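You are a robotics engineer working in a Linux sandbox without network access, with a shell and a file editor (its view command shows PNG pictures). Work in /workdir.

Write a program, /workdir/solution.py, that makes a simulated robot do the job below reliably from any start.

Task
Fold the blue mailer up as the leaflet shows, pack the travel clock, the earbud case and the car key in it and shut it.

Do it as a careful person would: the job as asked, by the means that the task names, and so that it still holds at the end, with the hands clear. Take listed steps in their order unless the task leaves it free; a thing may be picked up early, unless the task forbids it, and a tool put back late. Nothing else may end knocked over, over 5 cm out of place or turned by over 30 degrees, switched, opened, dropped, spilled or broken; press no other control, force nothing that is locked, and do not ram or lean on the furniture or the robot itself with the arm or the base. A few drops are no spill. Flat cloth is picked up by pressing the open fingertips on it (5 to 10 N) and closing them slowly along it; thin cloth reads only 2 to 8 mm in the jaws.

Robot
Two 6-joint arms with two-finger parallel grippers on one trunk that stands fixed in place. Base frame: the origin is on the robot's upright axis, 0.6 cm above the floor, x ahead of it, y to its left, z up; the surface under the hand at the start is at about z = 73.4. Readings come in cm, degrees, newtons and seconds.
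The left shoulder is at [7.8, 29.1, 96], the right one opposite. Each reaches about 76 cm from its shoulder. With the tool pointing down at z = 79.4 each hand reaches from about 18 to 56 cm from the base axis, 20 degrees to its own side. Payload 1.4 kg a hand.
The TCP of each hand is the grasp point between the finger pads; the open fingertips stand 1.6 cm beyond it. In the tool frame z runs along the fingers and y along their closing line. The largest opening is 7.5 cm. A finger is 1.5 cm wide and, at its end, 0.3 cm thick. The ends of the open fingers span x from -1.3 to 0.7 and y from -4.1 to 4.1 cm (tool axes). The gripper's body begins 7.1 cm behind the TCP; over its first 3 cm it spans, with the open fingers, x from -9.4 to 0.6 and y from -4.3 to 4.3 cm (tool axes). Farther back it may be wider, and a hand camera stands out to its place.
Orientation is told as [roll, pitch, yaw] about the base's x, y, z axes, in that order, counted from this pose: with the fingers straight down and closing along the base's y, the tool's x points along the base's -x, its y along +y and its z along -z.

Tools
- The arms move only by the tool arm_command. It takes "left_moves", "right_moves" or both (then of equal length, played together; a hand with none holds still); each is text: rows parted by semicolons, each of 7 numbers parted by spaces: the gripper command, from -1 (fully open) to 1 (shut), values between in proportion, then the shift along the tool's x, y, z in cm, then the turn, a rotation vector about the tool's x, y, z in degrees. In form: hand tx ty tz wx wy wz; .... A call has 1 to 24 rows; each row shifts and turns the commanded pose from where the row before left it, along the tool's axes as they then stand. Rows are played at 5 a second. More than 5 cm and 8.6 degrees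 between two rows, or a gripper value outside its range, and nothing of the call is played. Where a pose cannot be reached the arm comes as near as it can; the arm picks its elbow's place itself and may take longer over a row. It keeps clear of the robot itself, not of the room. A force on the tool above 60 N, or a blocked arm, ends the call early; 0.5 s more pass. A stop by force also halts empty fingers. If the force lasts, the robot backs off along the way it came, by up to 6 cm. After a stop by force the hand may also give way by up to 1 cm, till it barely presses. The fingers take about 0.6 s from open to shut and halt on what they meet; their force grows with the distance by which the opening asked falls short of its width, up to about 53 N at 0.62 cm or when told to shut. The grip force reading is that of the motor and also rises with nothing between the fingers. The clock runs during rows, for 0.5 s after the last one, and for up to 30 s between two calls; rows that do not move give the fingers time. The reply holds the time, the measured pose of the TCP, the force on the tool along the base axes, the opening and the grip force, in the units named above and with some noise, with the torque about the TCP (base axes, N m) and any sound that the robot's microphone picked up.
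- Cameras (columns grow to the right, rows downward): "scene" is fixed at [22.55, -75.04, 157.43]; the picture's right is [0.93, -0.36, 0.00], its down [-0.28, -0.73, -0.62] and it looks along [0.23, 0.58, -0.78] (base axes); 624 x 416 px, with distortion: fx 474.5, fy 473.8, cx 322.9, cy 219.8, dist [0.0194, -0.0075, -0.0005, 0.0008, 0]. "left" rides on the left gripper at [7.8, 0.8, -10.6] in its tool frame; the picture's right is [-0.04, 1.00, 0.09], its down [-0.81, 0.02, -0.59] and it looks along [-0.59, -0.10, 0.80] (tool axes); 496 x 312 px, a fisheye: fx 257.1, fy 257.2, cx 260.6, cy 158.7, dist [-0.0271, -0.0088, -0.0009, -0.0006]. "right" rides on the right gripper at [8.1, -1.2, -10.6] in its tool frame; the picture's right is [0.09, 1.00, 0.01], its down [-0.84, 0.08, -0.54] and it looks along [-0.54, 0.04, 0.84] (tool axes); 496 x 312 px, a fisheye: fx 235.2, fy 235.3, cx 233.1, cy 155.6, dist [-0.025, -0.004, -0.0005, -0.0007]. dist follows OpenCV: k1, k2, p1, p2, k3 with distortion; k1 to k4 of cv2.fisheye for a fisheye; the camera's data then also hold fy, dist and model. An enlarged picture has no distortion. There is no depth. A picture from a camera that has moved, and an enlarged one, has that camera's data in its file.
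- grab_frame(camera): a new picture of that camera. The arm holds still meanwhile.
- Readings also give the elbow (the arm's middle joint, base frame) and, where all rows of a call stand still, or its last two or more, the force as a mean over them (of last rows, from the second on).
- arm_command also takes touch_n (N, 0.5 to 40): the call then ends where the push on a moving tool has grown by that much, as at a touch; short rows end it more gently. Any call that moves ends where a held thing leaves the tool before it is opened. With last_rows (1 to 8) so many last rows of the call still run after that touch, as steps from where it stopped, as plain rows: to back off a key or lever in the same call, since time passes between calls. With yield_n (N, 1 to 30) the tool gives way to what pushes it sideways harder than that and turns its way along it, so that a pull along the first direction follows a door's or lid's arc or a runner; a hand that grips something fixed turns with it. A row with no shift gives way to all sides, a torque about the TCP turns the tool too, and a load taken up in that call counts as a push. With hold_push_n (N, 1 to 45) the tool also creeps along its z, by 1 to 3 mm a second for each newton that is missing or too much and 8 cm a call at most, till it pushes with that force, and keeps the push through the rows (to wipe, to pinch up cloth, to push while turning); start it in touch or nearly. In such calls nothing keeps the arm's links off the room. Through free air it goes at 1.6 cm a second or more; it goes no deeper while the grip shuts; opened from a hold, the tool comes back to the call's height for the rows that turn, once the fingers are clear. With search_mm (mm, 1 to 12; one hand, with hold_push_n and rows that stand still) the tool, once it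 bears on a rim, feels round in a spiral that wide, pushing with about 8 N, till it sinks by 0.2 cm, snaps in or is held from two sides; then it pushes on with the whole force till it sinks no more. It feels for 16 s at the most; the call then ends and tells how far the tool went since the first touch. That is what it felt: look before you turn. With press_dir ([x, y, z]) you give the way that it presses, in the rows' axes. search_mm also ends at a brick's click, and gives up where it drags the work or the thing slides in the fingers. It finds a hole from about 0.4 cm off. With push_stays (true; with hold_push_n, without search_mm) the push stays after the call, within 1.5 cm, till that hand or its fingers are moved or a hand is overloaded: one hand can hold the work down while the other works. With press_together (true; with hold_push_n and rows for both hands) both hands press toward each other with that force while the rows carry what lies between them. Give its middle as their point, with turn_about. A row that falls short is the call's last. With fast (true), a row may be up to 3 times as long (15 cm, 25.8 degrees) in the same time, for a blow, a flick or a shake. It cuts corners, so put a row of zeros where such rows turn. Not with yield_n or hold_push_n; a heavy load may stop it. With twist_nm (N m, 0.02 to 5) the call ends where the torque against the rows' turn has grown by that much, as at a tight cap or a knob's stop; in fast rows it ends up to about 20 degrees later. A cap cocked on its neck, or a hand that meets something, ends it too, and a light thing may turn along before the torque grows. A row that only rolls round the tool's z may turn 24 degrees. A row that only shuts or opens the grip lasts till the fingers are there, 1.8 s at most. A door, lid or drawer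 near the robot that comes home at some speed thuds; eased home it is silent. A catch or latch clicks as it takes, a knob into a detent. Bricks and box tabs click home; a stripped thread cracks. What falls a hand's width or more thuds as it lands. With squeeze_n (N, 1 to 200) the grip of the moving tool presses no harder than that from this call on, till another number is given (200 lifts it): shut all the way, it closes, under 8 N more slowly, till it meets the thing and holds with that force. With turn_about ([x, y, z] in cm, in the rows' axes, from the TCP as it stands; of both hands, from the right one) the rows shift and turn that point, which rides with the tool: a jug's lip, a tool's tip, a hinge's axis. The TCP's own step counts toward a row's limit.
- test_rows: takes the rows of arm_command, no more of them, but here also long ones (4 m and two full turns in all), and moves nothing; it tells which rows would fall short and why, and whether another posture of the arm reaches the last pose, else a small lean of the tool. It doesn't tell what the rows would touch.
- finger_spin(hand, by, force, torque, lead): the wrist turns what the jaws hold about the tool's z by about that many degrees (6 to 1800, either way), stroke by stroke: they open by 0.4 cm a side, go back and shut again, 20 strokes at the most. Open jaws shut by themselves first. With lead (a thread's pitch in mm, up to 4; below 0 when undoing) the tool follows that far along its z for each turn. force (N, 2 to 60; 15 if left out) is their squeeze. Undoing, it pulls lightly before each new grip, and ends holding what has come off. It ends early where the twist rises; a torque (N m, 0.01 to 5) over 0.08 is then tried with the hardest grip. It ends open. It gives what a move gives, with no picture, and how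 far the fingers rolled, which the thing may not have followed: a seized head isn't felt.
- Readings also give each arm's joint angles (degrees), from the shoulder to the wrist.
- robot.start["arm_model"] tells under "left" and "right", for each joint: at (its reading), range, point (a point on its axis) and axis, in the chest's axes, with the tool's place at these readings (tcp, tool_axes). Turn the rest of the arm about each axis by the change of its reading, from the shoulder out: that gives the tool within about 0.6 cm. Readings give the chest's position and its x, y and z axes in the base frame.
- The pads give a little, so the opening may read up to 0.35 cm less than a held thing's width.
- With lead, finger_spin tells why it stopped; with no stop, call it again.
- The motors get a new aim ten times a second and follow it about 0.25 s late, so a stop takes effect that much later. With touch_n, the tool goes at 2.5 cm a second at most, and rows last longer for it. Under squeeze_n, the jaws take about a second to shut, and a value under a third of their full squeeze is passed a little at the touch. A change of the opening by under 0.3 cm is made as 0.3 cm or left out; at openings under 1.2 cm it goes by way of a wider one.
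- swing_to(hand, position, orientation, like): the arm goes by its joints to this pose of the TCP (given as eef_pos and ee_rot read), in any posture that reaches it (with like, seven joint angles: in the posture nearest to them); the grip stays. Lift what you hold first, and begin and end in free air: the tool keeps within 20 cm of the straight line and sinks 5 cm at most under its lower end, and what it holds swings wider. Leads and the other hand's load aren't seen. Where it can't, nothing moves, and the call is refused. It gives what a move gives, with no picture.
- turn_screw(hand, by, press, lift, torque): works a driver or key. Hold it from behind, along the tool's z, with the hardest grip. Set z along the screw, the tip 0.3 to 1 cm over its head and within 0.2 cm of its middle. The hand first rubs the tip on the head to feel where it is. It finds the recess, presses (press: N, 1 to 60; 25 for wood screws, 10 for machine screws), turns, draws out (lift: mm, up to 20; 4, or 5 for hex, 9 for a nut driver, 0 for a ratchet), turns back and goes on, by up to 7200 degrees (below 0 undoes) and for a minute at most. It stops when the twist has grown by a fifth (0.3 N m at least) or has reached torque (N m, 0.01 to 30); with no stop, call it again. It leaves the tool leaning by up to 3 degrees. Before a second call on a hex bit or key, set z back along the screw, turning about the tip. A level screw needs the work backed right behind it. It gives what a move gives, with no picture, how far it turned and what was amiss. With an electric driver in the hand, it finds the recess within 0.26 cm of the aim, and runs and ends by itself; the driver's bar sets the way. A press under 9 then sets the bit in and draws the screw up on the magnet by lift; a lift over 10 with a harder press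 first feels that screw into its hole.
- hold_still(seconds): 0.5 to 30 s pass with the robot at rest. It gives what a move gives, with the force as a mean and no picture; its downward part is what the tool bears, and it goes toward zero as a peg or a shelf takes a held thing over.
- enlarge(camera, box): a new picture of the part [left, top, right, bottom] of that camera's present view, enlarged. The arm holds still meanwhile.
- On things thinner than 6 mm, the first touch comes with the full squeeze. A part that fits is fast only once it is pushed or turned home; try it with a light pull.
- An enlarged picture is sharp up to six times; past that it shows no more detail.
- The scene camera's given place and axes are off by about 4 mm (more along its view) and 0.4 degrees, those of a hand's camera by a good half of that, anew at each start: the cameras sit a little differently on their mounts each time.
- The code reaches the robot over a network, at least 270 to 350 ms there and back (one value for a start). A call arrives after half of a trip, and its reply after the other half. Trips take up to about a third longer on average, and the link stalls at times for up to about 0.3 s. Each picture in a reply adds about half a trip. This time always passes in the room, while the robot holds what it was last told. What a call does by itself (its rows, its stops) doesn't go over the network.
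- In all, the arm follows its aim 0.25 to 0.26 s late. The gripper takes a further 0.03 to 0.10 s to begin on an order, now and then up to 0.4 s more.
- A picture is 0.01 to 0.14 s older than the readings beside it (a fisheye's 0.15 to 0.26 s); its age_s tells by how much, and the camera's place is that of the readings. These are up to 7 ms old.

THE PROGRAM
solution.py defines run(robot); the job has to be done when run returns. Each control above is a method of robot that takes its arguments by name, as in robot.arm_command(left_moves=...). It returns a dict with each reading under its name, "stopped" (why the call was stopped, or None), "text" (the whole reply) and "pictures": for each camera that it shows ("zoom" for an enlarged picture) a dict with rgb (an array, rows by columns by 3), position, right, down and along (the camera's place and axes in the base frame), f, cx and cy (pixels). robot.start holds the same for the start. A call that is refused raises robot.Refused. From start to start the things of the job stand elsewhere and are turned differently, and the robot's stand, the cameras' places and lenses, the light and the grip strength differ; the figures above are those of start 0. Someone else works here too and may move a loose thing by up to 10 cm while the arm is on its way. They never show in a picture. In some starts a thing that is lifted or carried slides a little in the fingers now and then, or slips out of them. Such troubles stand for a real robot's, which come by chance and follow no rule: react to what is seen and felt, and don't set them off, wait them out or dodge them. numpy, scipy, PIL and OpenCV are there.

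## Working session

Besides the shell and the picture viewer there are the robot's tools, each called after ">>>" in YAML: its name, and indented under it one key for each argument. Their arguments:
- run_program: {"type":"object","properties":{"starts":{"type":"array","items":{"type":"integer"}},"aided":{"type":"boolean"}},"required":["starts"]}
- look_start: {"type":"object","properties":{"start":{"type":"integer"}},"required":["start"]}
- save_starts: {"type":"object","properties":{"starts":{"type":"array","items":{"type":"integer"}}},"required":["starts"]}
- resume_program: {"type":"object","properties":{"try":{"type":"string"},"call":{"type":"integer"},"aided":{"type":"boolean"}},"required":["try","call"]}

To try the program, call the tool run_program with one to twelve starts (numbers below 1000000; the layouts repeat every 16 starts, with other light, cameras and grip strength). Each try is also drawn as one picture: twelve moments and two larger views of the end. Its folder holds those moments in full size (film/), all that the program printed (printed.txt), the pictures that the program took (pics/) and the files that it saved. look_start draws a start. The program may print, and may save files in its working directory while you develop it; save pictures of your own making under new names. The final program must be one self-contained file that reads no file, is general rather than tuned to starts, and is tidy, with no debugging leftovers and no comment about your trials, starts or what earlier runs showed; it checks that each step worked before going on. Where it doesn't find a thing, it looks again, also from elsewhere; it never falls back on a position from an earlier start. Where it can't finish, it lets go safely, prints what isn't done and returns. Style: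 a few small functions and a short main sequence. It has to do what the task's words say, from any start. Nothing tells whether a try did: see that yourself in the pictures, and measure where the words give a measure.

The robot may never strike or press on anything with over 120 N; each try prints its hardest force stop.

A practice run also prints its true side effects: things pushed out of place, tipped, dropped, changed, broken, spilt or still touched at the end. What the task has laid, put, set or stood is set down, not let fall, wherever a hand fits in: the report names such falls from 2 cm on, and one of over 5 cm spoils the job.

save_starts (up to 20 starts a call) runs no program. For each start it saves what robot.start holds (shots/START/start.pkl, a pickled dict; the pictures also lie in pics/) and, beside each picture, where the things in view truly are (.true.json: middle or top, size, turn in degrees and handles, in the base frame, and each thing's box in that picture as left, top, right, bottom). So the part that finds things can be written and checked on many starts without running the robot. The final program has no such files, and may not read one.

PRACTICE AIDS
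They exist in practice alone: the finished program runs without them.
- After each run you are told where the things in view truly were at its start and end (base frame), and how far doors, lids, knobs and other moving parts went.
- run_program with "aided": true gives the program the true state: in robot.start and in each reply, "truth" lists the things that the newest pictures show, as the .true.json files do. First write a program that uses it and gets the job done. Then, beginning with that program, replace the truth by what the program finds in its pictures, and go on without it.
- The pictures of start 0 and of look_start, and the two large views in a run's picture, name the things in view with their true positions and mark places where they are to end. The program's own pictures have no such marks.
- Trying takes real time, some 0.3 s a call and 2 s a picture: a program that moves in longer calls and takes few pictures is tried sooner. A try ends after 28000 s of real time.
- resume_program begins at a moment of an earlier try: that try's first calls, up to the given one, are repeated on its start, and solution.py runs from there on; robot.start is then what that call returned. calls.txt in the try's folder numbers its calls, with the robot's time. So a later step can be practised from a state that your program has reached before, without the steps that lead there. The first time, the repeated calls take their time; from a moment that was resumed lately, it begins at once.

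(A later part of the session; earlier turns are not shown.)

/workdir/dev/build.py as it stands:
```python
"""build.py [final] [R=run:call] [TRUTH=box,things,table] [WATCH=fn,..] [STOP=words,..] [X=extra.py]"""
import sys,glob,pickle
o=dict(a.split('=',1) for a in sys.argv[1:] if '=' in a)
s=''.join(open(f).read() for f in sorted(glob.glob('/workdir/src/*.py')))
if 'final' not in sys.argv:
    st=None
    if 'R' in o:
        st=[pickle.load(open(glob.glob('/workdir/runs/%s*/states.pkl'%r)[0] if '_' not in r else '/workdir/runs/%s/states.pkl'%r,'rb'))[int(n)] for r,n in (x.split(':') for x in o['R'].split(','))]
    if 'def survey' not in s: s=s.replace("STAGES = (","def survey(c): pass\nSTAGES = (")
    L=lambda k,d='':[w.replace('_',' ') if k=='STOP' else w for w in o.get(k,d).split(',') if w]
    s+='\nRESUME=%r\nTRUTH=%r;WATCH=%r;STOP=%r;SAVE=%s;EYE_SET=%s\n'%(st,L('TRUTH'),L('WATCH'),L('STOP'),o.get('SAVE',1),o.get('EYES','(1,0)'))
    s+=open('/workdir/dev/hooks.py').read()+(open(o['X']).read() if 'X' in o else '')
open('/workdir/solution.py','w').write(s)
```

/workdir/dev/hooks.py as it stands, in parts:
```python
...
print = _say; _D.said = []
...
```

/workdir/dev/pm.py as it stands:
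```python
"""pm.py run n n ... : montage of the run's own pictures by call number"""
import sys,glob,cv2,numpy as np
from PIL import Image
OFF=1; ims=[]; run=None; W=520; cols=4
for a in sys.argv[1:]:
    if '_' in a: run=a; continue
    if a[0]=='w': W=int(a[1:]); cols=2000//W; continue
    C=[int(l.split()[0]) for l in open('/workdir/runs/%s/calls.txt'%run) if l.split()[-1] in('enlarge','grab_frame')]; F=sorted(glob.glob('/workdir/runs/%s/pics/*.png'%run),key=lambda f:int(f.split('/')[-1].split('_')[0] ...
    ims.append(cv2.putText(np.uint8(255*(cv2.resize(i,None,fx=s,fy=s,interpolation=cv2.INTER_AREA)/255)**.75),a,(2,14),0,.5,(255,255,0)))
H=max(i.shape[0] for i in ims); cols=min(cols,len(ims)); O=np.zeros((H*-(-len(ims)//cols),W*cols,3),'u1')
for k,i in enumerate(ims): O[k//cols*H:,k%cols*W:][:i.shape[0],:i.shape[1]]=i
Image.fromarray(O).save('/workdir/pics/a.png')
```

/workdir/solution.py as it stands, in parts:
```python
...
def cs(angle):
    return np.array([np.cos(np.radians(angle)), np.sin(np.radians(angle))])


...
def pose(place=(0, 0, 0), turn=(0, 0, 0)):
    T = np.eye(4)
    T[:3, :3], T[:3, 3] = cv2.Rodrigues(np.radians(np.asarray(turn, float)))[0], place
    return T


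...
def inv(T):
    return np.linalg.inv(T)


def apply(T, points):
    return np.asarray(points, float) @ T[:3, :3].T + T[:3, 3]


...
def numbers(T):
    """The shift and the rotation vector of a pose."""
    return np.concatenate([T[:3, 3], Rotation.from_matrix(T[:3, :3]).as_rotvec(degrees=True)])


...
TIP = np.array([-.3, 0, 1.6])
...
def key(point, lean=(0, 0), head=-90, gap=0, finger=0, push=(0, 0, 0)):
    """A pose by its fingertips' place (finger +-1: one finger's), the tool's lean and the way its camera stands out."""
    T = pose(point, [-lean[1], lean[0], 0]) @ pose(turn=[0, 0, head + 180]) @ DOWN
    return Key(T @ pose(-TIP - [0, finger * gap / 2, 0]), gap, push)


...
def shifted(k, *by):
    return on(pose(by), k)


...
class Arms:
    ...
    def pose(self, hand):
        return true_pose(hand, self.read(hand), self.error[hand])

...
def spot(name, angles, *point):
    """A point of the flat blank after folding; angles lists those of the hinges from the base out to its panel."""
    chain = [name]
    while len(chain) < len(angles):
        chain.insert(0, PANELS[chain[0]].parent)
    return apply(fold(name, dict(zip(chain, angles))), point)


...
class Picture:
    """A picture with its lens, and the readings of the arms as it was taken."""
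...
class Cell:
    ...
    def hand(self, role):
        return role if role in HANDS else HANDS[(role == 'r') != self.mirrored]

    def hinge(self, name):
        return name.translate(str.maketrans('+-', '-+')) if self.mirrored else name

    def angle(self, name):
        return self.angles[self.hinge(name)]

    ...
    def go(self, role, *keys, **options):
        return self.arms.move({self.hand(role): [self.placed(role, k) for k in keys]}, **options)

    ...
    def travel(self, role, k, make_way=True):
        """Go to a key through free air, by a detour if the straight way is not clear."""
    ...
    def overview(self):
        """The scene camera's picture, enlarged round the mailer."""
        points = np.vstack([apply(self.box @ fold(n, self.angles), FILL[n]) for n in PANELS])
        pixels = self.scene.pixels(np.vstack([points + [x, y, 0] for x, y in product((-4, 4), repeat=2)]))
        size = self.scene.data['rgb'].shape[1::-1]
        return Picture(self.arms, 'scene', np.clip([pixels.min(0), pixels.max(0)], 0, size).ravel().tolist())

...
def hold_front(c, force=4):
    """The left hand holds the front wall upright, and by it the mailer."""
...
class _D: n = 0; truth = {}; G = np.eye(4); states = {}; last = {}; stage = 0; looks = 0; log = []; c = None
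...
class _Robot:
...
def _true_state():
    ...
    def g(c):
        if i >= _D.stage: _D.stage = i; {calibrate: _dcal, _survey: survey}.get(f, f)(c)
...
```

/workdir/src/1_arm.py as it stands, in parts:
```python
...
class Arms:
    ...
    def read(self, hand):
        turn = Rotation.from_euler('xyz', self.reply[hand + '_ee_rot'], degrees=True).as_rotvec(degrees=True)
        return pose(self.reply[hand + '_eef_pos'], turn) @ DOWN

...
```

```bash
cd /workdir; python3 - <<'E'
import glob,re
for d in sorted(glob.glob('runs/084*'),key=lambda d:int(d.split('start')[1])):
    out=[]
    for blk in open(d+'/detail.txt').read().split('STEP ')[1:]:
        if not blk.startswith('lock'): continue
        L=[l for l in blk.split('\n') if ' roll_side ' in l]; K=[l for l in blk.split('\n') if ' lock_side ' in l]
        f=lambda l:'%.0f/%s'%(float(re.search(r'F \[(.*?)\]',l).group(1).split(',')[2]),l.split('gap ')[1].strip())
        out.append('r:'+f(L[-1])+' k:'+' '.join(map(f,K[:-1])))
    print(d[9:]); [print('   ',o) for o in out]
E
cd dev; python3 pm.py w660 084_start5 449 473 574 084_start12 518 619 084_start0 406
```

```text
start0
    r:13/1.36 k:14/1.64
    r:8/1.24 k:7/1.52 5/0.86 -0/1.06 16/1.04 29/1.04 34/1.04 44/1.04 -1/1.02 0/0.84 -0/1.02 11/1.0 21/0.96 -0/0.96
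    r:19/1.44 k:1/2.08 7/0.86 2/0.86 33/0.86 43/0.88
    r:-1/1.16 k:1/1.76 2/0.86 1/1.06 14/1.06 -1/1.06
start1
    r:-1/1.13 k:0/1.73
    r:1/1.1 k:0/1.72
start2
    r:10/1.22 k:1/1.74 4/0.86 -1/0.96 8/1.0 14/1.0 -2/0.98
    r:16/1.2 k:8/1.74 10/0.88 0/1.04 12/1.04 -2/1.04
start4
    r:10/1.15 k:4/1.55 5/0.85 -0/0.96 10/1.0 -1/0.96
    r:-1/1.15 k:1/1.74
start5
    r:14/1.36 k:0/1.66
    r:3/1.29 k:1/1.68
    r:6/1.15 k:0/1.66 4/0.85 0/1.06 11/0.94 26/0.85 26/0.85 34/0.85 -5/0.85 -0/0.85 -0/0.99 14/1.01 24/0.99 27/0.99 34/0.94 -2/0.97
    r:19/1.38 k:26/1.54
    r:8/1.22 k:1/1.68 1/0.97 -1/1.06 19/0.94 30/0.85 32/0.85 42/0.85 -4/0.85 -0/0.85 0/0.99 14/1.01 25/1.01 26/0.97 -2/0.94
start6
    r:4/1.1 k:0/1.71 4/0.84 3/0.94 13/0.95 25/0.96 -4/0.95
    r:18/1.34 k:17/1.61 18/0.89 4/1.09 13/1.09 30/1.09 34/1.08 42/1.09 -3/1.06 0/0.84 0/0.99 14/0.95 -2/0.95
start7
    r:14/1.43 k:2/1.25 4/0.85 7/1.02 10/0.97 -2/0.97
    r:10/1.38 k:3/1.75 8/0.85 0/1.05 5/1.02 0/1.05
start9
    r:7/1.24 k:3/1.52 2/0.84 2/0.96 5/0.96 -3/0.96
    r:13/0.84 k:1/1.64 1/0.84 1/0.96 12/0.96 -3/0.96
start10
    r:14/1.36 k:1/1.7 8/0.85 5/1.1 20/1.08 21/1.06 27/1.06 34/1.06 -4/1.03 0/0.85 0/1.03 15/1.01 31/1.03 34/1.01 50/0.94 -3/0.97
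    r:15/1.2 k:2/1.7 6/0.85 0/1.06 13/1.08 -2/0.9
start11
    r:14/1.17 k:2/1.72 5/0.86 3/1.04 8/1.05 22/1.05 27/1.05 38/1.05 -1/1.03 1/0.85 -1/0.94 12/0.95 -2/0.95
    r:12/0.86 k:4/1.7 4/0.86 -0/1.07 13/1.07 -2/1.07
start12
    r:15/1.53 k:18/1.83
    r:1/1.17 k:-0/1.68 6/0.93 0/1.38 10/1.17 26/1.17 28/1.17 39/1.17 0/1.14 -0/0.84 -1/0.99 12/0.99 29/0.99 27/0.96 0/0.96
    r:16/1.56 k:35/1.95
    r:14/0.84 k:1/1.59 4/0.87 -1/1.08 12/1.08 -2/1.08
start13
    r:14/1.44 k:1/1.74 5/0.87 -0/1.06 13/1.06 -1/1.06
    r:8/1.48 k:4/1.74 8/0.85 0/1.06 5/0.99 -2/0.98
```

View /workdir/pics/a.png

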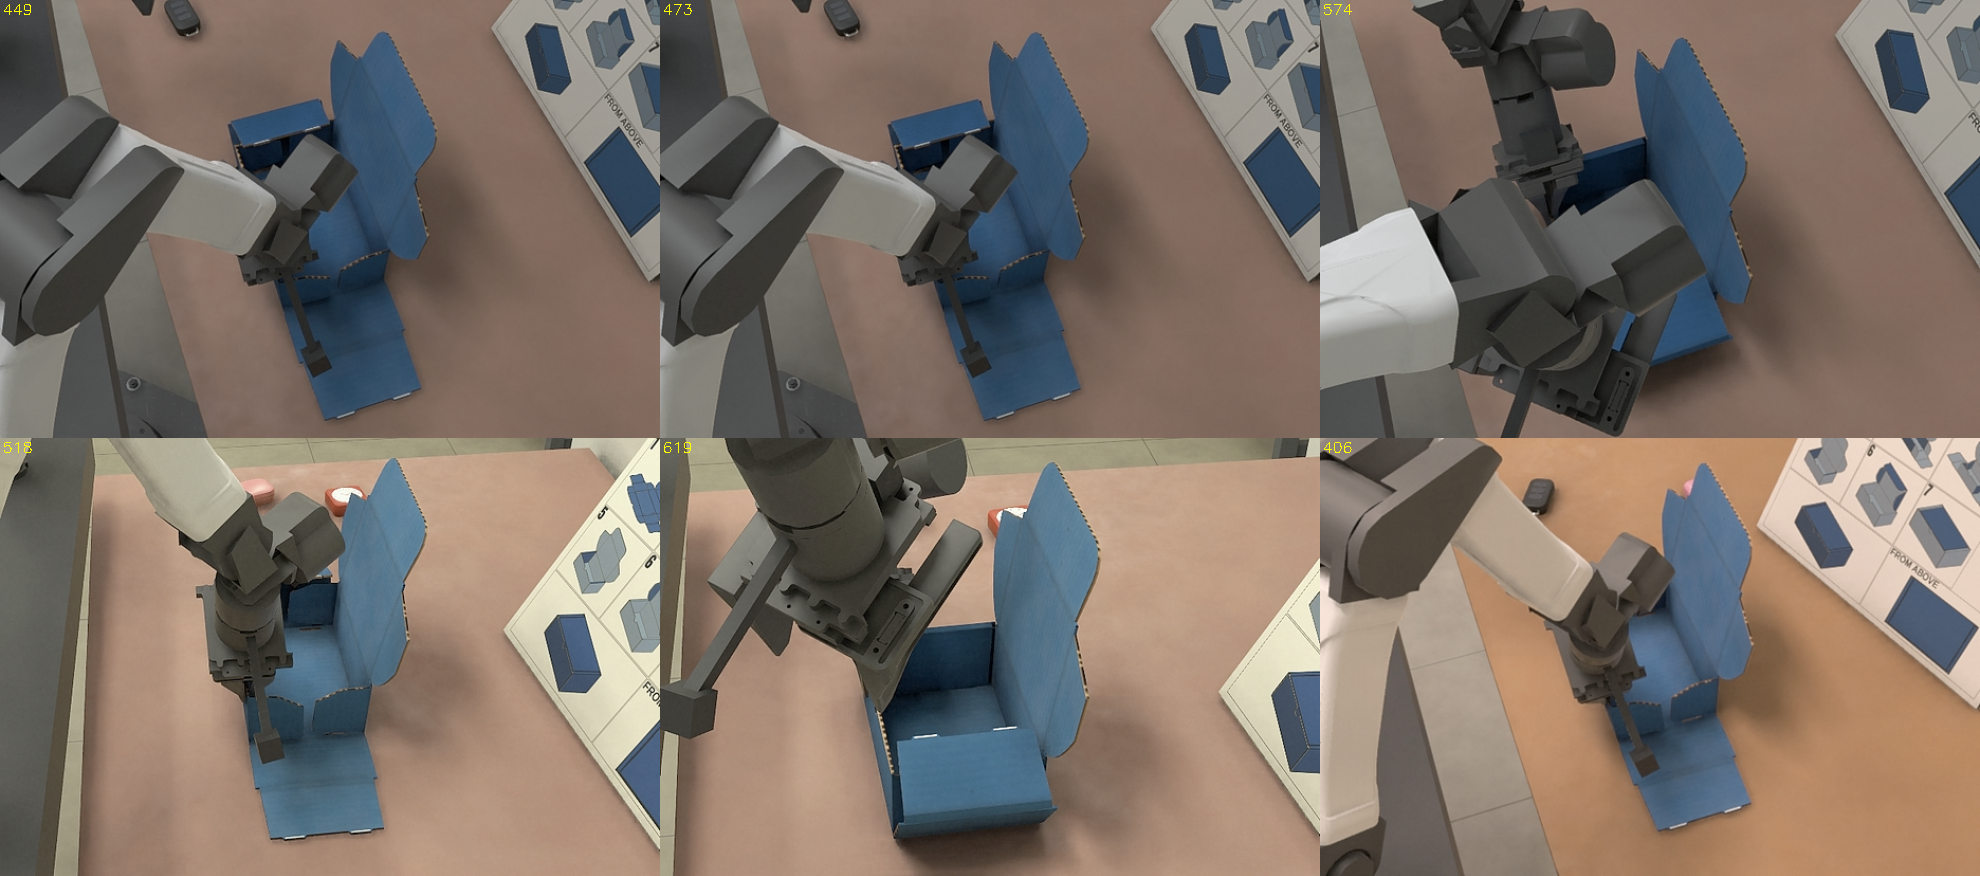

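```bash
cd /workdir/dev; cat > x_r.py <<'E'

def pk(c, tag, pic=False):
    _D.since = _D.n; c.overview(); Picture(c.arms, c.hand('r'))
    if pic: Picture(c.arms, c.hand('l'))
    t = _true_state(); A = t['angles']; r = c.arms.reply; g = lambda n: A.get(c.hinge(n), np.nan); m = [-1 if c.mirrored else 1, 1, 1]
    e = spot('inner+', [g('outer+'), g('top+'), g('inner+')], 22.96, 0, 0); h = c.hand('r')
    print('#%d' % _D.n, tag, numbers(inv(c.box) @ t['box'])[[0, 1, 2, 5]].round(1), t['tilt'], 'B%.0f o%.0f t%.0f i%.0f e%.0f %.0f edge %.2f %.2f' % (*map(g, ('back', 'outer+', 'top+', 'inner+', 'front ear+', 'back ear+')), e[0], e[2]),
          (m * apply(inv(t['box']) @ c.arms.pose(h), TIP)).round(1), np.round(r[h + '_ft_force']), r[h + '_finger_gap'])
def on_inner(outer, top, inner, far, lean, gap=None, off=0):
    point = spot('inner+', [outer, top, inner], 16.82 + far, -1.5, -.25 - off)
    return key(point, (lean, -28), -90, 10.05 - point[0] if gap is None else gap, 1)
def main(c):
    hold_front(c, 5)
    outer, inner = c.angle('outer+'), c.angle('top+') + c.angle('inner+')
    c.travel('r', shifted(on_inner(outer, 0, inner, 3, 55, 0, 2), 3, 0, 3))
    c.go('r', on_inner(outer, 0, inner, 3, 55, 0, 2),
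         *[on_inner(outer + (90 - outer) * s, 0, inner, 3 - .8 * s, 55 - 35 * s, 4.5 * s * s) for s in np.linspace(0, 1, 7)])
    c.go('r', *[on_inner(90, 78 * s, inner + (57 - inner) * min(1, 2 * s), 2.2 + 2.2 * s, 20 - 26 * s, 4.5) for s in np.linspace(0, 1, 10)]); pk(c, 0)
    for s in (.2, .4, .6, .8, 1):
        c.go('r', *[on_inner(90, 78 - 10 * s, 57 + 55 * s, 4.4 - .7 * s, 6 * s * s - 6) for s in (s - .1, s)]); pk(c, s, s > .5)
E
python3 build.py R=084_start12:503 X=x_r.py SAVE=0 && python3 -c "import ast;ast.parse(open('/workdir/solution.py').read())" && echo ok
```

```text
ok
```

>>> resume_program:
  try: "084_start12"
  call: 503
  aided: true

```text
start 12: the program ran to its end; ended at 988 s after 24 calls; force stops 0; side effects: lp box front is still touched; lp box left side is still touched; lp box left inner is still touched; picture: runs/089_start12/film.png
truly, at the start (base frame, cm): blue mailer middle [32.7, -16.3, 73.8], turned -70.0 degrees; travel clock middle [51.1, 13.7, 74.6], turned 74.0 degrees; blue mailer inside top [33.1, -16.1, 74.0], turned -70.0 degrees; earbud case middle [36.9, 17.1, 74.7], turned 121.0 degrees; car key middle [32.8, -40.6, 74.5], turned 161.0 degrees; blue mailer left inner wall middle [25.8, 2.4, 73.8], turned to 0.0 degrees (shut 90.0, open 0.0); blue mailer left wall top middle [27.0, -0.8, 73.8], turned to 0.0 degrees (shut 90.0, open 0.0); blue mailer left back ear middle [36.9, -1.8, 73.8], turned to 0.0 degrees (shut 90.0, open 0.0); blue mailer left outer wall middle [28.2, -4.1, 73.8], turned to -0.0 degrees (shut 90.0, open 0.0); blue mailer right front ear middle [28.6, -30.7, 73.8], turned to -0.0 degrees (shut 90.0, open 0.0); blue mailer right outer wall middle [37.3, -28.4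, 73.8], turned to -0.0 degrees (shut 90.0, open 0.0); blue mailer left lid wing middle [45.8, 0.4, 73.8], turned to 0.0 degrees (shut 90.0, open 0.0); blue mailer front wall middle [24.3, -19.4, 73.8], turned to 0.0 degrees (shut 90.0, open 0.0); blue mailer right wall top middle [38.5, -31.7, 73.8], turned to 0.0 degrees (shut 90.0, open 0.0); blue mailer right inner wall middle [39.7, -34.9, 73.8], turned to 0.0 degrees (shut 90.0, open 0.0); blue mailer left front ear middle [20.2, -8.0, 73.8], turned to -0.0 degrees (shut 90.0, open 0.0)
truly, at the end (base frame, cm): blue mailer middle [39.4, 0.5, 73.8], turned -88.0 degrees; travel clock middle [50.7, 38.6, 74.6], turned 11.0 degrees; blue mailer inside top [39.8, 0.5, 74.0], turned -88.0 degrees; earbud case middle [37.4, 41.7, 74.7], turned 112.0 degrees; car key middle [35.1, -50.9, 74.5], turned 54.0 degrees; blue mailer left inner wall middle [39.1, 9.0, 77.2], turned to 93.1 degrees (shut 90.0, open 0.0); blue mailer left outer wall middle [39.1, 10.3, 77.0], turned to 90.4 degrees (shut 90.0, open 0.0); blue mailer left wall top middle [39.1, 9.9, 80.2], turned to 75.9 degrees (shut 90.0, open 0.0); blue mailer right front ear middle [36.4, -9.3, 76.9], turned to 86.7 degrees (shut 90.0, open 0.0); blue mailer left back ear middle [42.6, 10.0, 77.0], turned to 90.3 degrees (shut 90.0, open 0.0); blue mailer front wall middle [33.4, 0.3, 77.0], turned to 89.5 degrees (shut 90.0, open 0.0); blue mailer right outer wall middle [39.8, -12.5, 73.8], turned to 0.1 degrees (shut 90.0, open 0.0); blue mailer right back ear middle [43.1, -9.0, 77.0], turned to 88.3 degrees (shut 90.0, open 0.0); blue mailer right wall top middle [39.9, -16.0, 73.8], turned to -0.0 degrees (shut 90.0, open 0.0); blue mailer back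 wall middle [45.5, 0.7, 77.0], turned to 85.9 degrees (shut 90.0, open 0.0); blue mailer left lid wing middle [46.6, 11.7, 85.8], turned to 1.4 degrees (shut 90.0, open 0.0)
truly, parts that move: blue mailer left inner wall turns from 90 (shut) to 0 (open) degrees: 0 at the start, 0 to 93.1 on the way, 93.1 at the end; blue mailer left wall top turns from 90 (shut) to 0 (open) degrees: 0 at the start, -1 to 98.7 on the way, 75.9 at the end; blue mailer left back ear turns from 90 (shut) to 0 (open) degrees: 0 at the start, -78.9 to 159.9 on the way, 90.3 at the end; blue mailer left outer wall turns from 90 (shut) to 0 (open) degrees: -0 at the start, -0 to 90.6 on the way, 90.4 at the end; blue mailer right front ear turns from 90 (shut) to 0 (open) degrees: -0 at the start, -0 to 164.7 on the way, 86.7 at the end; blue mailer right outer wall turns from 90 (shut) to 0 (open) degrees: -0 at the start, -0.1 to 0.5 on the way, 0.1 at the end; blue mailer left lid wing turns from 90 (shut) to 0 (open) degrees: 0 at the start, 0 to 1.4 on the way, 1.4 at the end; blue mailer front wall turns from 90 (shut) to 0 (open) degrees: 0 at the start, 0 to 90.4 on the way, 89.5 at the end
#527 1 [0.1 0.1 0.  0. ] 0 B86 o90 t76 i93 e91 90 edge 7.98 0.42 [ 9.2 -1.3  3.3] [-5.  2. 11.] 1.56
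```

```bash
cd /workdir; cat $(ls -d runs/* | tail -1)/log.txt | cut -c1-250
```

```text
#509 0 [0.1 0.1 0.  0. ] 0 B86 o88 t89 i45 e89 89 edge 4.81 2.16 [ 8.  -1.3  4. ] [-1.  2.  3.] 4.5
#512 0.2 [0.1 0.1 0.  0. ] 0 B86 o90 t98 i47 e90 90 edge 5.61 1.13 [ 8.5 -1.2  3.7] [-1.  0.  2.] 3.72
#515 0.4 [0.1 0.1 0.  0. ] 0 B86 o90 t99 i56 e90 90 edge 6.47 0.63 [ 8.8 -1.3  3.3] [-0.  0.  2.] 2.91
#519 0.6 [0.1 0.1 0.  0. ] 0 B86 o90 t92 i69 e94 93 edge 7.15 0.43 [ 8.8 -1.4  3.2] [-3.  5. 10.] 2.22
#523 0.8 [0.1 0.1 0.  0. ] 0 B86 o90 t85 i78 e93 92 edge 7.43 0.43 [ 9.1 -1.3  3.2] [-2.  0. 12.] 1.95
#527 1 [0.1 0.1 0.  0. ] 0 B86 o90 t76 i93 e91 90 edge 7.98 0.42 [ 9.2 -1.3  3.3] [-5.  2. 11.] 1.56
```

```bash
cd /workdir/dev; python3 - <<'E'
s=open('x_r.py').read()
s=s.replace("on_inner(90, 78 - 10 * s, 57 + 55 * s, 4.4 - .7 * s, 6 * s * s - 6) for s in (s - .1, s)]); pk(c, s, s > .5)","key([5.85 + 3.1 * s, -1.5, 3.6 + .4 * s], (6 * s * s - 6, -28), -90, 4.2 - 3.1 * s, 1) for s in (s - .1, s)]); pk(c, s)")
open('x_r.py','w').write(s)
E
python3 build.py R=084_start12:503 X=x_r.py SAVE=0 && python3 -c "import ast;ast.parse(open('/workdir/solution.py').read())" && echo ok
```

```text
ok
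```

>>> resume_program:
  try: "084_start12"
  call: 503
  aided: true

```text
start 12: the program ran to its end; ended at 987 s after 21 calls; force stops 0; side effects: lp box front is still touched; lp box left side is still touched; lp box left inner is still touched; picture: runs/090_start12/film.png
truly, at the start (base frame, cm): blue mailer middle [32.7, -16.3, 73.8], turned -70.0 degrees; travel clock middle [51.1, 13.7, 74.6], turned 74.0 degrees; blue mailer inside top [33.1, -16.1, 74.0], turned -70.0 degrees; earbud case middle [36.9, 17.1, 74.7], turned 121.0 degrees; car key middle [32.8, -40.6, 74.5], turned 161.0 degrees; blue mailer left inner wall middle [25.8, 2.4, 73.8], turned to 0.0 degrees (shut 90.0, open 0.0); blue mailer left wall top middle [27.0, -0.8, 73.8], turned to 0.0 degrees (shut 90.0, open 0.0); blue mailer left back ear middle [36.9, -1.8, 73.8], turned to 0.0 degrees (shut 90.0, open 0.0); blue mailer left outer wall middle [28.2, -4.1, 73.8], turned to -0.0 degrees (shut 90.0, open 0.0); blue mailer right front ear middle [28.6, -30.7, 73.8], turned to -0.0 degrees (shut 90.0, open 0.0); blue mailer right outer wall middle [37.3, -28.4, 73.8], turned to -0.0 degrees (shut 90.0, open 0.0); blue mailer left lid wing middle [45.8, 0.4, 73.8], turned to 0.0 degrees (shut 90.0, open 0.0); blue mailer front wall middle [24.3, -19.4, 73.8], turned to 0.0 degrees (shut 90.0, open 0.0); blue mailer right wall top middle [38.5, -31.7, 73.8], turned to 0.0 degrees (shut 90.0, open 0.0); blue mailer right inner wall middle [39.7, -34.9, 73.8], turned to 0.0 degrees (shut 90.0, open 0.0); blue mailer left front ear middle [20.2, -8.0, 73.8], turned to -0.0 degrees (shut 90.0, open 0.0)
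truly, at the end (base frame, cm): blue mailer middle [39.4, 0.5, 73.8], turned -88.0 degrees; travel clock middle [50.7, 38.6, 74.6], turned 11.0 degrees; blue mailer inside top [39.8, 0.5, 74.0], turned -88.0 degrees; earbud case middle [37.4, 41.7, 74.7], turned 112.0 degrees; car key middle [35.1, -50.9, 74.5], turned 54.0 degrees; blue mailer left wall top middle [39.1, 9.9, 80.2], turned to 80.3 degrees (shut 90.0, open 0.0); blue mailer left front ear middle [35.8, 9.9, 76.9], turned to 89.7 degrees (shut 90.0, open 0.0); blue mailer left inner wall middle [39.1, 8.9, 77.2], turned to 86.6 degrees (shut 90.0, open 0.0); blue mailer left outer wall middle [39.1, 10.3, 77.0], turned to 90.1 degrees (shut 90.0, open 0.0); blue mailer right front ear middle [36.4, -9.3, 76.9], turned to 86.7 degrees (shut 90.0, open 0.0); blue mailer left back ear middle [42.6, 10.1, 77.0], turned to 89.7 degrees (shut 90.0, open 0.0); blue mailer front wall middle [33.4, 0.3, 77.0], turned to 89.6 degrees (shut 90.0, open 0.0); blue mailer right outer wall middle [39.8, -12.5, 73.8], turned to 0.1 degrees (shut 90.0, open 0.0); blue mailer right back ear middle [43.1, -9.0, 77.0], turned to 88.3 degrees (shut 90.0, open 0.0); blue mailer left lid wing middle [46.6, 11.7, 85.8], turned to 1.4 degrees (shut 90.0, open 0.0); blue mailer right wall top middle [39.9, -16.0, 73.8], turned to -0.0 degrees (shut 90.0, open 0.0)
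truly, parts that move: blue mailer left inner wall turns from 90 (shut) to 0 (open) degrees: 0 at the start, 0 to 86.6 on the way, 86.6 at the end; blue mailer left wall top turns from 90 (shut) to 0 (open) degrees: 0 at the start, 0 to 98 on the way, 80.3 at the end; blue mailer left back ear turns from 90 (shut) to 0 (open) degrees: 0 at the start, 0 to 90 on the way, 89.7 at the end; blue mailer left outer wall turns from 90 (shut) to 0 (open) degrees: -0 at the start, -0 to 90.4 on the way, 90.1 at the end; blue mailer right front ear turns from 90 (shut) to 0 (open) degrees: -0 at the start, -0 to 86.7 on the way, 86.7 at the end; blue mailer right outer wall turns from 90 (shut) to 0 (open) degrees: -0 at the start, -0 to 0.1 on the way, 0.1 at the end; blue mailer left lid wing turns from 90 (shut) to 0 (open) degrees: 0 at the start, 0 to 1.4 on the way, 1.4 at the end; blue mailer front wall turns from 90 (shut) to 0 (open) degrees: 0 at the start, 0 to 89.7 on the way, 89.6 at the end
#524 1 [0.1 0.1 0.  0.1] 0 Bnan o90 t80 i86 e90 90 edge 7.74 0.43 [ 9.3 -1.2  4.1] [ 0. -1.  2.] 1.5
```

```bash
cd /workdir; cat $(ls -d runs/* | tail -1)/log.txt | cut -c1-250
```

```text
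#509 0 [0.1 0.1 0.  0. ] 0 B86 o89 t88 i45 e90 89 edge 4.71 2.20 [ 8.  -1.2  4.1] [-2.  2.  3.] 4.5
#512 0.2 [0.1 0.1 0.  0. ] 0 B86 o90 t94 i47 e90 90 edge 5.24 1.46 [ 8.4 -1.2  4.1] [0. 0. 0.] 3.54
#515 0.4 [0.1 0.1 0.  0. ] 0 B86 o90 t97 i51 e90 90 edge 5.90 0.95 [ 8.7 -1.2  4. ] [ 1. -1.  2.] 2.91
#518 0.6 [0.1 0.1 0.  0. ] 0 B86 o90 t98 i59 e90 90 edge 6.75 0.54 [ 9.  -1.2  4. ] [ 2. -1.  2.] 2.28
#521 0.8 [0.1 0.1 0.  0. ] 0 B86 o90 t89 i74 e90 90 edge 7.32 0.43 [ 9.1 -1.2  4.1] [ 1. -1.  4.] 1.8
#524 1 [0.1 0.1 0.  0.1] 0 Bnan o90 t80 i86 e90 90 edge 7.74 0.43 [ 9.3 -1.2  4.1] [ 0. -1.  2.] 1.5
```

```bash
cd /workdir/dev; python3 - <<'E'
s=open('x_r.py').read()
i=s.index("    c.go('r', *[on_inner(90, 78 * s")
s=s[:i]+'''    c.go('r', *[on_inner(90, 78 * s, inner + (57 - inner) * min(1, 2 * s), 2.2 + 2.2 * s, 20 - 30 * s, 4.5) for s in np.linspace(0, 1, 10)]); pk(c, 0)
    def gather(u, z, lean):
        return key([u, -1.5, z], (-lean, -28), -90, [10 - u, 6.3 - z] @ cs(lean), 1)
    for k in ((6.8, 2.9, 16), (7.8, 2.7, 16), (8.4, 2.9, 16), (9, 3.1, 16)):
        c.go('r', gather(*k), step=.2, wait=1); pk(c, k)
    def palm(z, gap, force=0):
        return key([9.5, 3, z], (0, -47), -90, gap, push=(0, 0, -force))
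    c.go('r', *[gather(8.3, 3, 16)] * 2, gather(8.3, 3, 0), palm(3.1, 1.7), step=1); pk(c, 'palm')
    c.go('r', palm(2.8, 1.7), palm(2.8, 0), wait=3, squeeze_n=200); pk(c, 'sq')
    gap = c.arms.gap(c.hand('r')) + .12
    c.go('r', *[palm(2.8, 1.6)] * 3, palm(2.8, gap), wait=4); pk(c, 'loose')
    c.go('r', palm(1.6, gap, 1), step=.3, wait=1); pk(c, 'press')
'''
open('x_r.py','w').write(s)
E
python3 build.py R=084_start12:503 X=x_r.py SAVE=0 && python3 -c "import ast;ast.parse(open('/workdir/solution.py').read())" && echo ok
```

```text
ok
```

>>> resume_program:
  try: "084_start12"
  call: 503
  aided: true

```text
start 12: the program ran to its end; ended at 1002 s after 31 calls; force stops 0; side effects: lp box front is still touched; lp box left side is still touched; lp box left inner is still touched; picture: runs/091_start12/film.png
truly, at the start (base frame, cm): blue mailer middle [32.7, -16.3, 73.8], turned -70.0 degrees; travel clock middle [51.1, 13.7, 74.6], turned 74.0 degrees; blue mailer inside top [33.1, -16.1, 74.0], turned -70.0 degrees; earbud case middle [36.9, 17.1, 74.7], turned 121.0 degrees; car key middle [32.8, -40.6, 74.5], turned 161.0 degrees; blue mailer left inner wall middle [25.8, 2.4, 73.8], turned to 0.0 degrees (shut 90.0, open 0.0); blue mailer left wall top middle [27.0, -0.8, 73.8], turned to 0.0 degrees (shut 90.0, open 0.0); blue mailer left back ear middle [36.9, -1.8, 73.8], turned to 0.0 degrees (shut 90.0, open 0.0); blue mailer left outer wall middle [28.2, -4.1, 73.8], turned to -0.0 degrees (shut 90.0, open 0.0); blue mailer right front ear middle [28.6, -30.7, 73.8], turned to -0.0 degrees (shut 90.0, open 0.0); blue mailer right outer wall middle [37.3, -28.4, 73.8], turned to -0.0 degrees (shut 90.0,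 open 0.0); blue mailer left lid wing middle [45.8, 0.4, 73.8], turned to 0.0 degrees (shut 90.0, open 0.0); blue mailer front wall middle [24.3, -19.4, 73.8], turned to 0.0 degrees (shut 90.0, open 0.0); blue mailer right wall top middle [38.5, -31.7, 73.8], turned to 0.0 degrees (shut 90.0, open 0.0); blue mailer right inner wall middle [39.7, -34.9, 73.8], turned to 0.0 degrees (shut 90.0, open 0.0); blue mailer left front ear middle [20.2, -8.0, 73.8], turned to -0.0 degrees (shut 90.0, open 0.0)
truly, at the end (base frame, cm): blue mailer middle [39.5, 0.4, 73.8], turned -88.0 degrees; travel clock middle [50.7, 38.6, 74.6], turned 11.0 degrees; blue mailer inside top [39.9, 0.4, 74.0], turned -88.0 degrees; earbud case middle [37.4, 41.7, 74.7], turned 112.0 degrees; car key middle [35.1, -50.9, 74.5], turned 54.0 degrees; blue mailer left back ear middle [42.7, 10.0, 77.0], turned to 89.6 degrees (shut 90.0, open 0.0); blue mailer left outer wall middle [39.2, 10.3, 77.0], turned to 90.0 degrees (shut 90.0, open 0.0); blue mailer left inner wall middle [39.2, 9.6, 77.3], turned to 109.6 degrees (shut 90.0, open 0.0); blue mailer left wall top middle [39.2, 9.9, 80.3], turned to 69.1 degrees (shut 90.0, open 0.0); blue mailer right front ear middle [36.5, -9.3, 76.9], turned to 86.7 degrees (shut 90.0, open 0.0); blue mailer left front ear middle [35.9, 9.8, 76.9], turned to 89.6 degrees (shut 90.0, open 0.0); blue mailer front wall middle [33.6, 0.3, 77.0], turned to 89.2 degrees (shut 90.0, open 0.0); blue mailer right outer wall middle [39.9, -12.6, 73.8], turned to 0.1 degrees (shut 90.0, open 0.0); blue mailer right back ear middle [43.3, -9.0, 77.0], turned to 88.3 degrees (shut 90.0, open 0.0); blue mailer back wall middle [45.6, 0.6, 77.0], turned to 85.7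 degrees (shut 90.0, open 0.0); blue mailer left lid wing middle [46.8, 11.7, 85.8], turned to 1.4 degrees (shut 90.0, open 0.0)
truly, parts that move: blue mailer left inner wall turns from 90 (shut) to 0 (open) degrees: 0 at the start, 0 to 109.7 on the way, 109.6 at the end; blue mailer left wall top turns from 90 (shut) to 0 (open) degrees: 0 at the start, 0 to 98.7 on the way, 69.1 at the end; blue mailer left back ear turns from 90 (shut) to 0 (open) degrees: 0 at the start, 0 to 93.2 on the way, 89.6 at the end; blue mailer left outer wall turns from 90 (shut) to 0 (open) degrees: -0 at the start, -0 to 90.6 on the way, 90 at the end; blue mailer right front ear turns from 90 (shut) to 0 (open) degrees: -0 at the start, -0 to 86.7 on the way, 86.7 at the end; blue mailer right outer wall turns from 90 (shut) to 0 (open) degrees: -0 at the start, -0 to 0.1 on the way, 0.1 at the end; blue mailer left lid wing turns from 90 (shut) to 0 (open) degrees: 0 at the start, 0 to 1.4 on the way, 1.4 at the end; blue mailer front wall turns from 90 (shut) to 0 (open) degrees: 0 at the start, 0 to 89.7 on the way, 89.2 at the end
#534 press [0.1 0.2 0.  0. ] 0 B86 o90 t69 i110 e90 90 edge 9.04 0.40 [9.6 3.2 2.2] [-4.  1. 11.] 1.02
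```

```bash
cd /workdir; cat $(ls -d runs/* | tail -1)/log.txt | cut -c1-250
```

```text
#509 0 [0.1 0.1 0.  0. ] 0 B86 o90 t89 i45 e90 90 edge 4.71 2.02 [ 8.  -1.3  4.2] [-1.  1.  2.] 4.5
#512 (6.8, 2.9, 16) [0.1 0.1 0.  0. ] 0 B86 o90 t98 i51 e90 90 edge 6.00 0.90 [ 8.7 -1.4  3.6] [-1.  1.  2.] 3.93
#515 (7.8, 2.7, 16) [0.1 0.1 0.  0. ] 0 B86 o90 t99 i60 e90 90 edge 6.96 0.43 [ 9.2 -1.3  3.6] [-1. -2.  8.] 3.12
#518 (8.4, 2.9, 16) [0.1 0.1 0.  0. ] 0 B86 o90 t87 i77 e94 93 edge 7.37 0.43 [ 9.3 -1.3  3.6] [-4.  6.  9.] 2.7
#521 (9, 3.1, 16) [0.1 0.1 0.  0.1] 0 Bnan o90 t75 i94 e93 93 edge 8.01 0.42 [ 9.5 -1.3  3.7] [-3.  5.  8.] 2.22
   !! #522 stopped in row 6 (left hand): the held thing left the tool; the commanded pose is now the measured o []
#525 palm [0.1 0.1 0.  0. ] 0 B86 o89 t74 i98 e90 89 edge 8.33 0.42 [9.3 2.8 3.2] [-1. -1.  2.] 1.59
#528 sq [ 0.1  0.1  0.  -0.1] 0 B86 o90 t70 i110 e90 90 edge 9.18 0.38 [9.4 2.7 3. ] [-3. -0.  4.] 0.84
#531 loose [ 0.1  0.1  0.  -0.1] 0 B86 o90 t69 i109 e90 90 edge 9.04 0.40 [9.5 2.8 3. ] [-1.  1.  2.] 0.99
#534 press [0.1 0.2 0.  0. ] 0 B86 o90 t69 i110 e90 90 edge 9.04 0.40 [9.6 3.2 2.2] [-4.  1. 11.] 1.02
```

```bash
cd /workdir/dev; python3 - <<'E'
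s=open('x_r.py').read()
i=s.index("    c.go('r', *[on_inner(90, 78 * s")
s=s[:i]+'''    c.go('r', *[on_inner(90, 78 * s, inner + (57 - inner) * min(1, 2 * s), 2.2 + 2.2 * s, 20 - 26 * s, 4.5) for s in np.linspace(0, 1, 10)])
    def gather(u, z, lean):
        return key([u, -.5, z], (lean, -28), -90, 10.05 - u, 1)
    for k in ((6.1, 1.4, -4), (7.5, 1.5, -3), (8.3, 1.6, -1), (9, 1.7, 0)):
        c.go('r', gather(*k), step=.3, wait=1); pk(c, k)
    def palm(z, gap, force=0):
        return key([9.5, 3, z], (0, -47), -90, gap, push=(0, 0, -force))
    c.go('r', *[key([9.5, -.5, 1.7], (0, -28), -90, 1.7)] * 3, palm(3.1, 1.7), step=1); pk(c, 'palm')
    c.go('r', palm(2.8, 1.7), palm(2.8, 0), wait=3, squeeze_n=200); pk(c, 'sq')
'''
open('x_r.py','w').write(s)
E
python3 build.py R=084_start12:503 X=x_r.py SAVE=0 && python3 -c "import ast;ast.parse(open('/workdir/solution.py').read())" && echo ok
```

```text
ok
```

>>> resume_program:
  try: "084_start12"
  call: 503
  aided: true

```text
start 12: the program ran to its end; ended at 997 s after 25 calls; force stops 0; side effects: lp box front is still touched; lp box left side is still touched; lp box left inner is still touched; picture: runs/092_start12/film.png
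truly, at the start (base frame, cm): blue mailer middle [32.7, -16.3, 73.8], turned -70.0 degrees; travel clock middle [51.1, 13.7, 74.6], turned 74.0 degrees; blue mailer inside top [33.1, -16.1, 74.0], turned -70.0 degrees; earbud case middle [36.9, 17.1, 74.7], turned 121.0 degrees; car key middle [32.8, -40.6, 74.5], turned 161.0 degrees; blue mailer left inner wall middle [25.8, 2.4, 73.8], turned to 0.0 degrees (shut 90.0, open 0.0); blue mailer left wall top middle [27.0, -0.8, 73.8], turned to 0.0 degrees (shut 90.0, open 0.0); blue mailer left back ear middle [36.9, -1.8, 73.8], turned to 0.0 degrees (shut 90.0, open 0.0); blue mailer left outer wall middle [28.2, -4.1, 73.8], turned to -0.0 degrees (shut 90.0, open 0.0); blue mailer right front ear middle [28.6, -30.7, 73.8], turned to -0.0 degrees (shut 90.0, open 0.0); blue mailer right outer wall middle [37.3, -28.4, 73.8], turned to -0.0 degrees (shut 90.0, open 0.0); blue mailer left lid wing middle [45.8, 0.4, 73.8], turned to 0.0 degrees (shut 90.0, open 0.0); blue mailer front wall middle [24.3, -19.4, 73.8], turned to 0.0 degrees (shut 90.0, open 0.0); blue mailer right wall top middle [38.5, -31.7, 73.8], turned to 0.0 degrees (shut 90.0, open 0.0); blue mailer right inner wall middle [39.7, -34.9, 73.8], turned to 0.0 degrees (shut 90.0, open 0.0); blue mailer left front ear middle [20.2, -8.0, 73.8], turned to -0.0 degrees (shut 90.0, open 0.0)
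truly, at the end (base frame, cm): blue mailer middle [39.4, 0.4, 73.8], turned -88.0 degrees; travel clock middle [50.7, 38.6, 74.6], turned 11.0 degrees; blue mailer inside top [39.8, 0.4, 74.0], turned -88.0 degrees; earbud case middle [37.4, 41.7, 74.7], turned 112.0 degrees; car key middle [35.1, -50.9, 74.5], turned 54.0 degrees; blue mailer left inner wall middle [39.1, 9.6, 77.2], turned to 102.3 degrees (shut 90.0, open 0.0); blue mailer left outer wall middle [39.1, 10.3, 77.0], turned to 89.7 degrees (shut 90.0, open 0.0); blue mailer left back ear middle [42.6, 10.0, 77.0], turned to 89.5 degrees (shut 90.0, open 0.0); blue mailer left wall top middle [39.1, 9.9, 80.2], turned to 78.1 degrees (shut 90.0, open 0.0); blue mailer right front ear middle [36.4, -9.3, 76.9], turned to 86.7 degrees (shut 90.0, open 0.0); blue mailer left front ear middle [35.8, 9.9, 76.9], turned to 89.5 degrees (shut 90.0, open 0.0); blue mailer front wall middle [33.5, 0.3, 77.0], turned to 89.5 degrees (shut 90.0, open 0.0); blue mailer right outer wall middle [39.8, -12.6, 73.8], turned to 0.1 degrees (shut 90.0, open 0.0); blue mailer right back ear middle [43.2, -9.0, 77.0], turned to 88.3 degrees (shut 90.0, open 0.0); blue mailer left lid wing middle [46.7, 11.7, 85.8], turned to 1.4 degrees (shut 90.0, open 0.0); blue mailer back wall middle [45.5, 0.6, 77.0], turned to 85.9 degrees (shut 90.0, open 0.0)
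truly, parts that move: blue mailer left inner wall turns from 90 (shut) to 0 (open) degrees: 0 at the start, 0 to 106 on the way, 102.3 at the end; blue mailer left wall top turns from 90 (shut) to 0 (open) degrees: 0 at the start, 0 to 98.5 on the way, 78.1 at the end; blue mailer left back ear turns from 90 (shut) to 0 (open) degrees: 0 at the start, 0 to 92 on the way, 89.5 at the end; blue mailer left outer wall turns from 90 (shut) to 0 (open) degrees: -0 at the start, -0 to 90.5 on the way, 89.7 at the end; blue mailer right front ear turns from 90 (shut) to 0 (open) degrees: -0 at the start, -0 to 86.7 on the way, 86.7 at the end; blue mailer right outer wall turns from 90 (shut) to 0 (open) degrees: -0 at the start, -0 to 0.1 on the way, 0.1 at the end; blue mailer left lid wing turns from 90 (shut) to 0 (open) degrees: 0 at the start, 0 to 1.4 on the way, 1.4 at the end; blue mailer front wall turns from 90 (shut) to 0 (open) degrees: 0 at the start, 0 to 89.7 on the way, 89.5 at the end
#528 sq [0.1 0.1 0.  0. ] 0 B86 o90 t78 i102 e90 90 edge 9.19 0.30 [9.5 2.9 2.9] [-1.  0.  2.] 0.87
```

```bash
cd /workdir; cat $(ls -d runs/* | tail -1)/log.txt | cut -c1-250
```

```text
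#510 (6.1, 1.4, -4) [0.1 0.1 0.  0. ] 0 B86 o90 t98 i54 e90 90 edge 6.33 0.70 [ 8.2 -0.6  1.6] [0. 0. 3.] 3.78
   !! #511 stopped in row 4 (left hand): the held thing left the tool; the commanded pose is now the measured o []
#514 (7.5, 1.5, -3) [0.1 0.1 0.  0. ] 0 B86 o89 t84 i80 e90 89 edge 7.46 0.50 [ 8.7 -0.6  1.6] [-1.  1.  1.] 2.61
   !! #515 stopped in row 3 (left hand): the held thing left the tool; the commanded pose is now the measured o []
#518 (8.3, 1.6, -1) [0.1 0.1 0.  0. ] 0 B86 o89 t74 i98 e90 89 edge 8.29 0.42 [ 9.2 -0.6  1.7] [-0. -1.  0.] 1.74
   !! #519 stopped in row 3 (left hand): the held thing left the tool; the commanded pose is now the measured o []
#522 (9, 1.7, 0) [0.1 0.1 0.  0. ] 0 B86 o90 t75 i104 e90 90 edge 9.07 0.33 [ 9.5 -0.6  1.6] [ 2. -1. -1.] 1.05
#525 palm [0.1 0.1 0.  0. ] 0 B86 o90 t77 i102 e90 90 edge 9.06 0.32 [9.6 2.8 3.1] [ 1. -0. -1.] 1.74
#528 sq [0.1 0.1 0.  0. ] 0 B86 o90 t78 i102 e90 90 edge 9.19 0.30 [9.5 2.9 2.9] [-1.  0.  2.] 0.87
```

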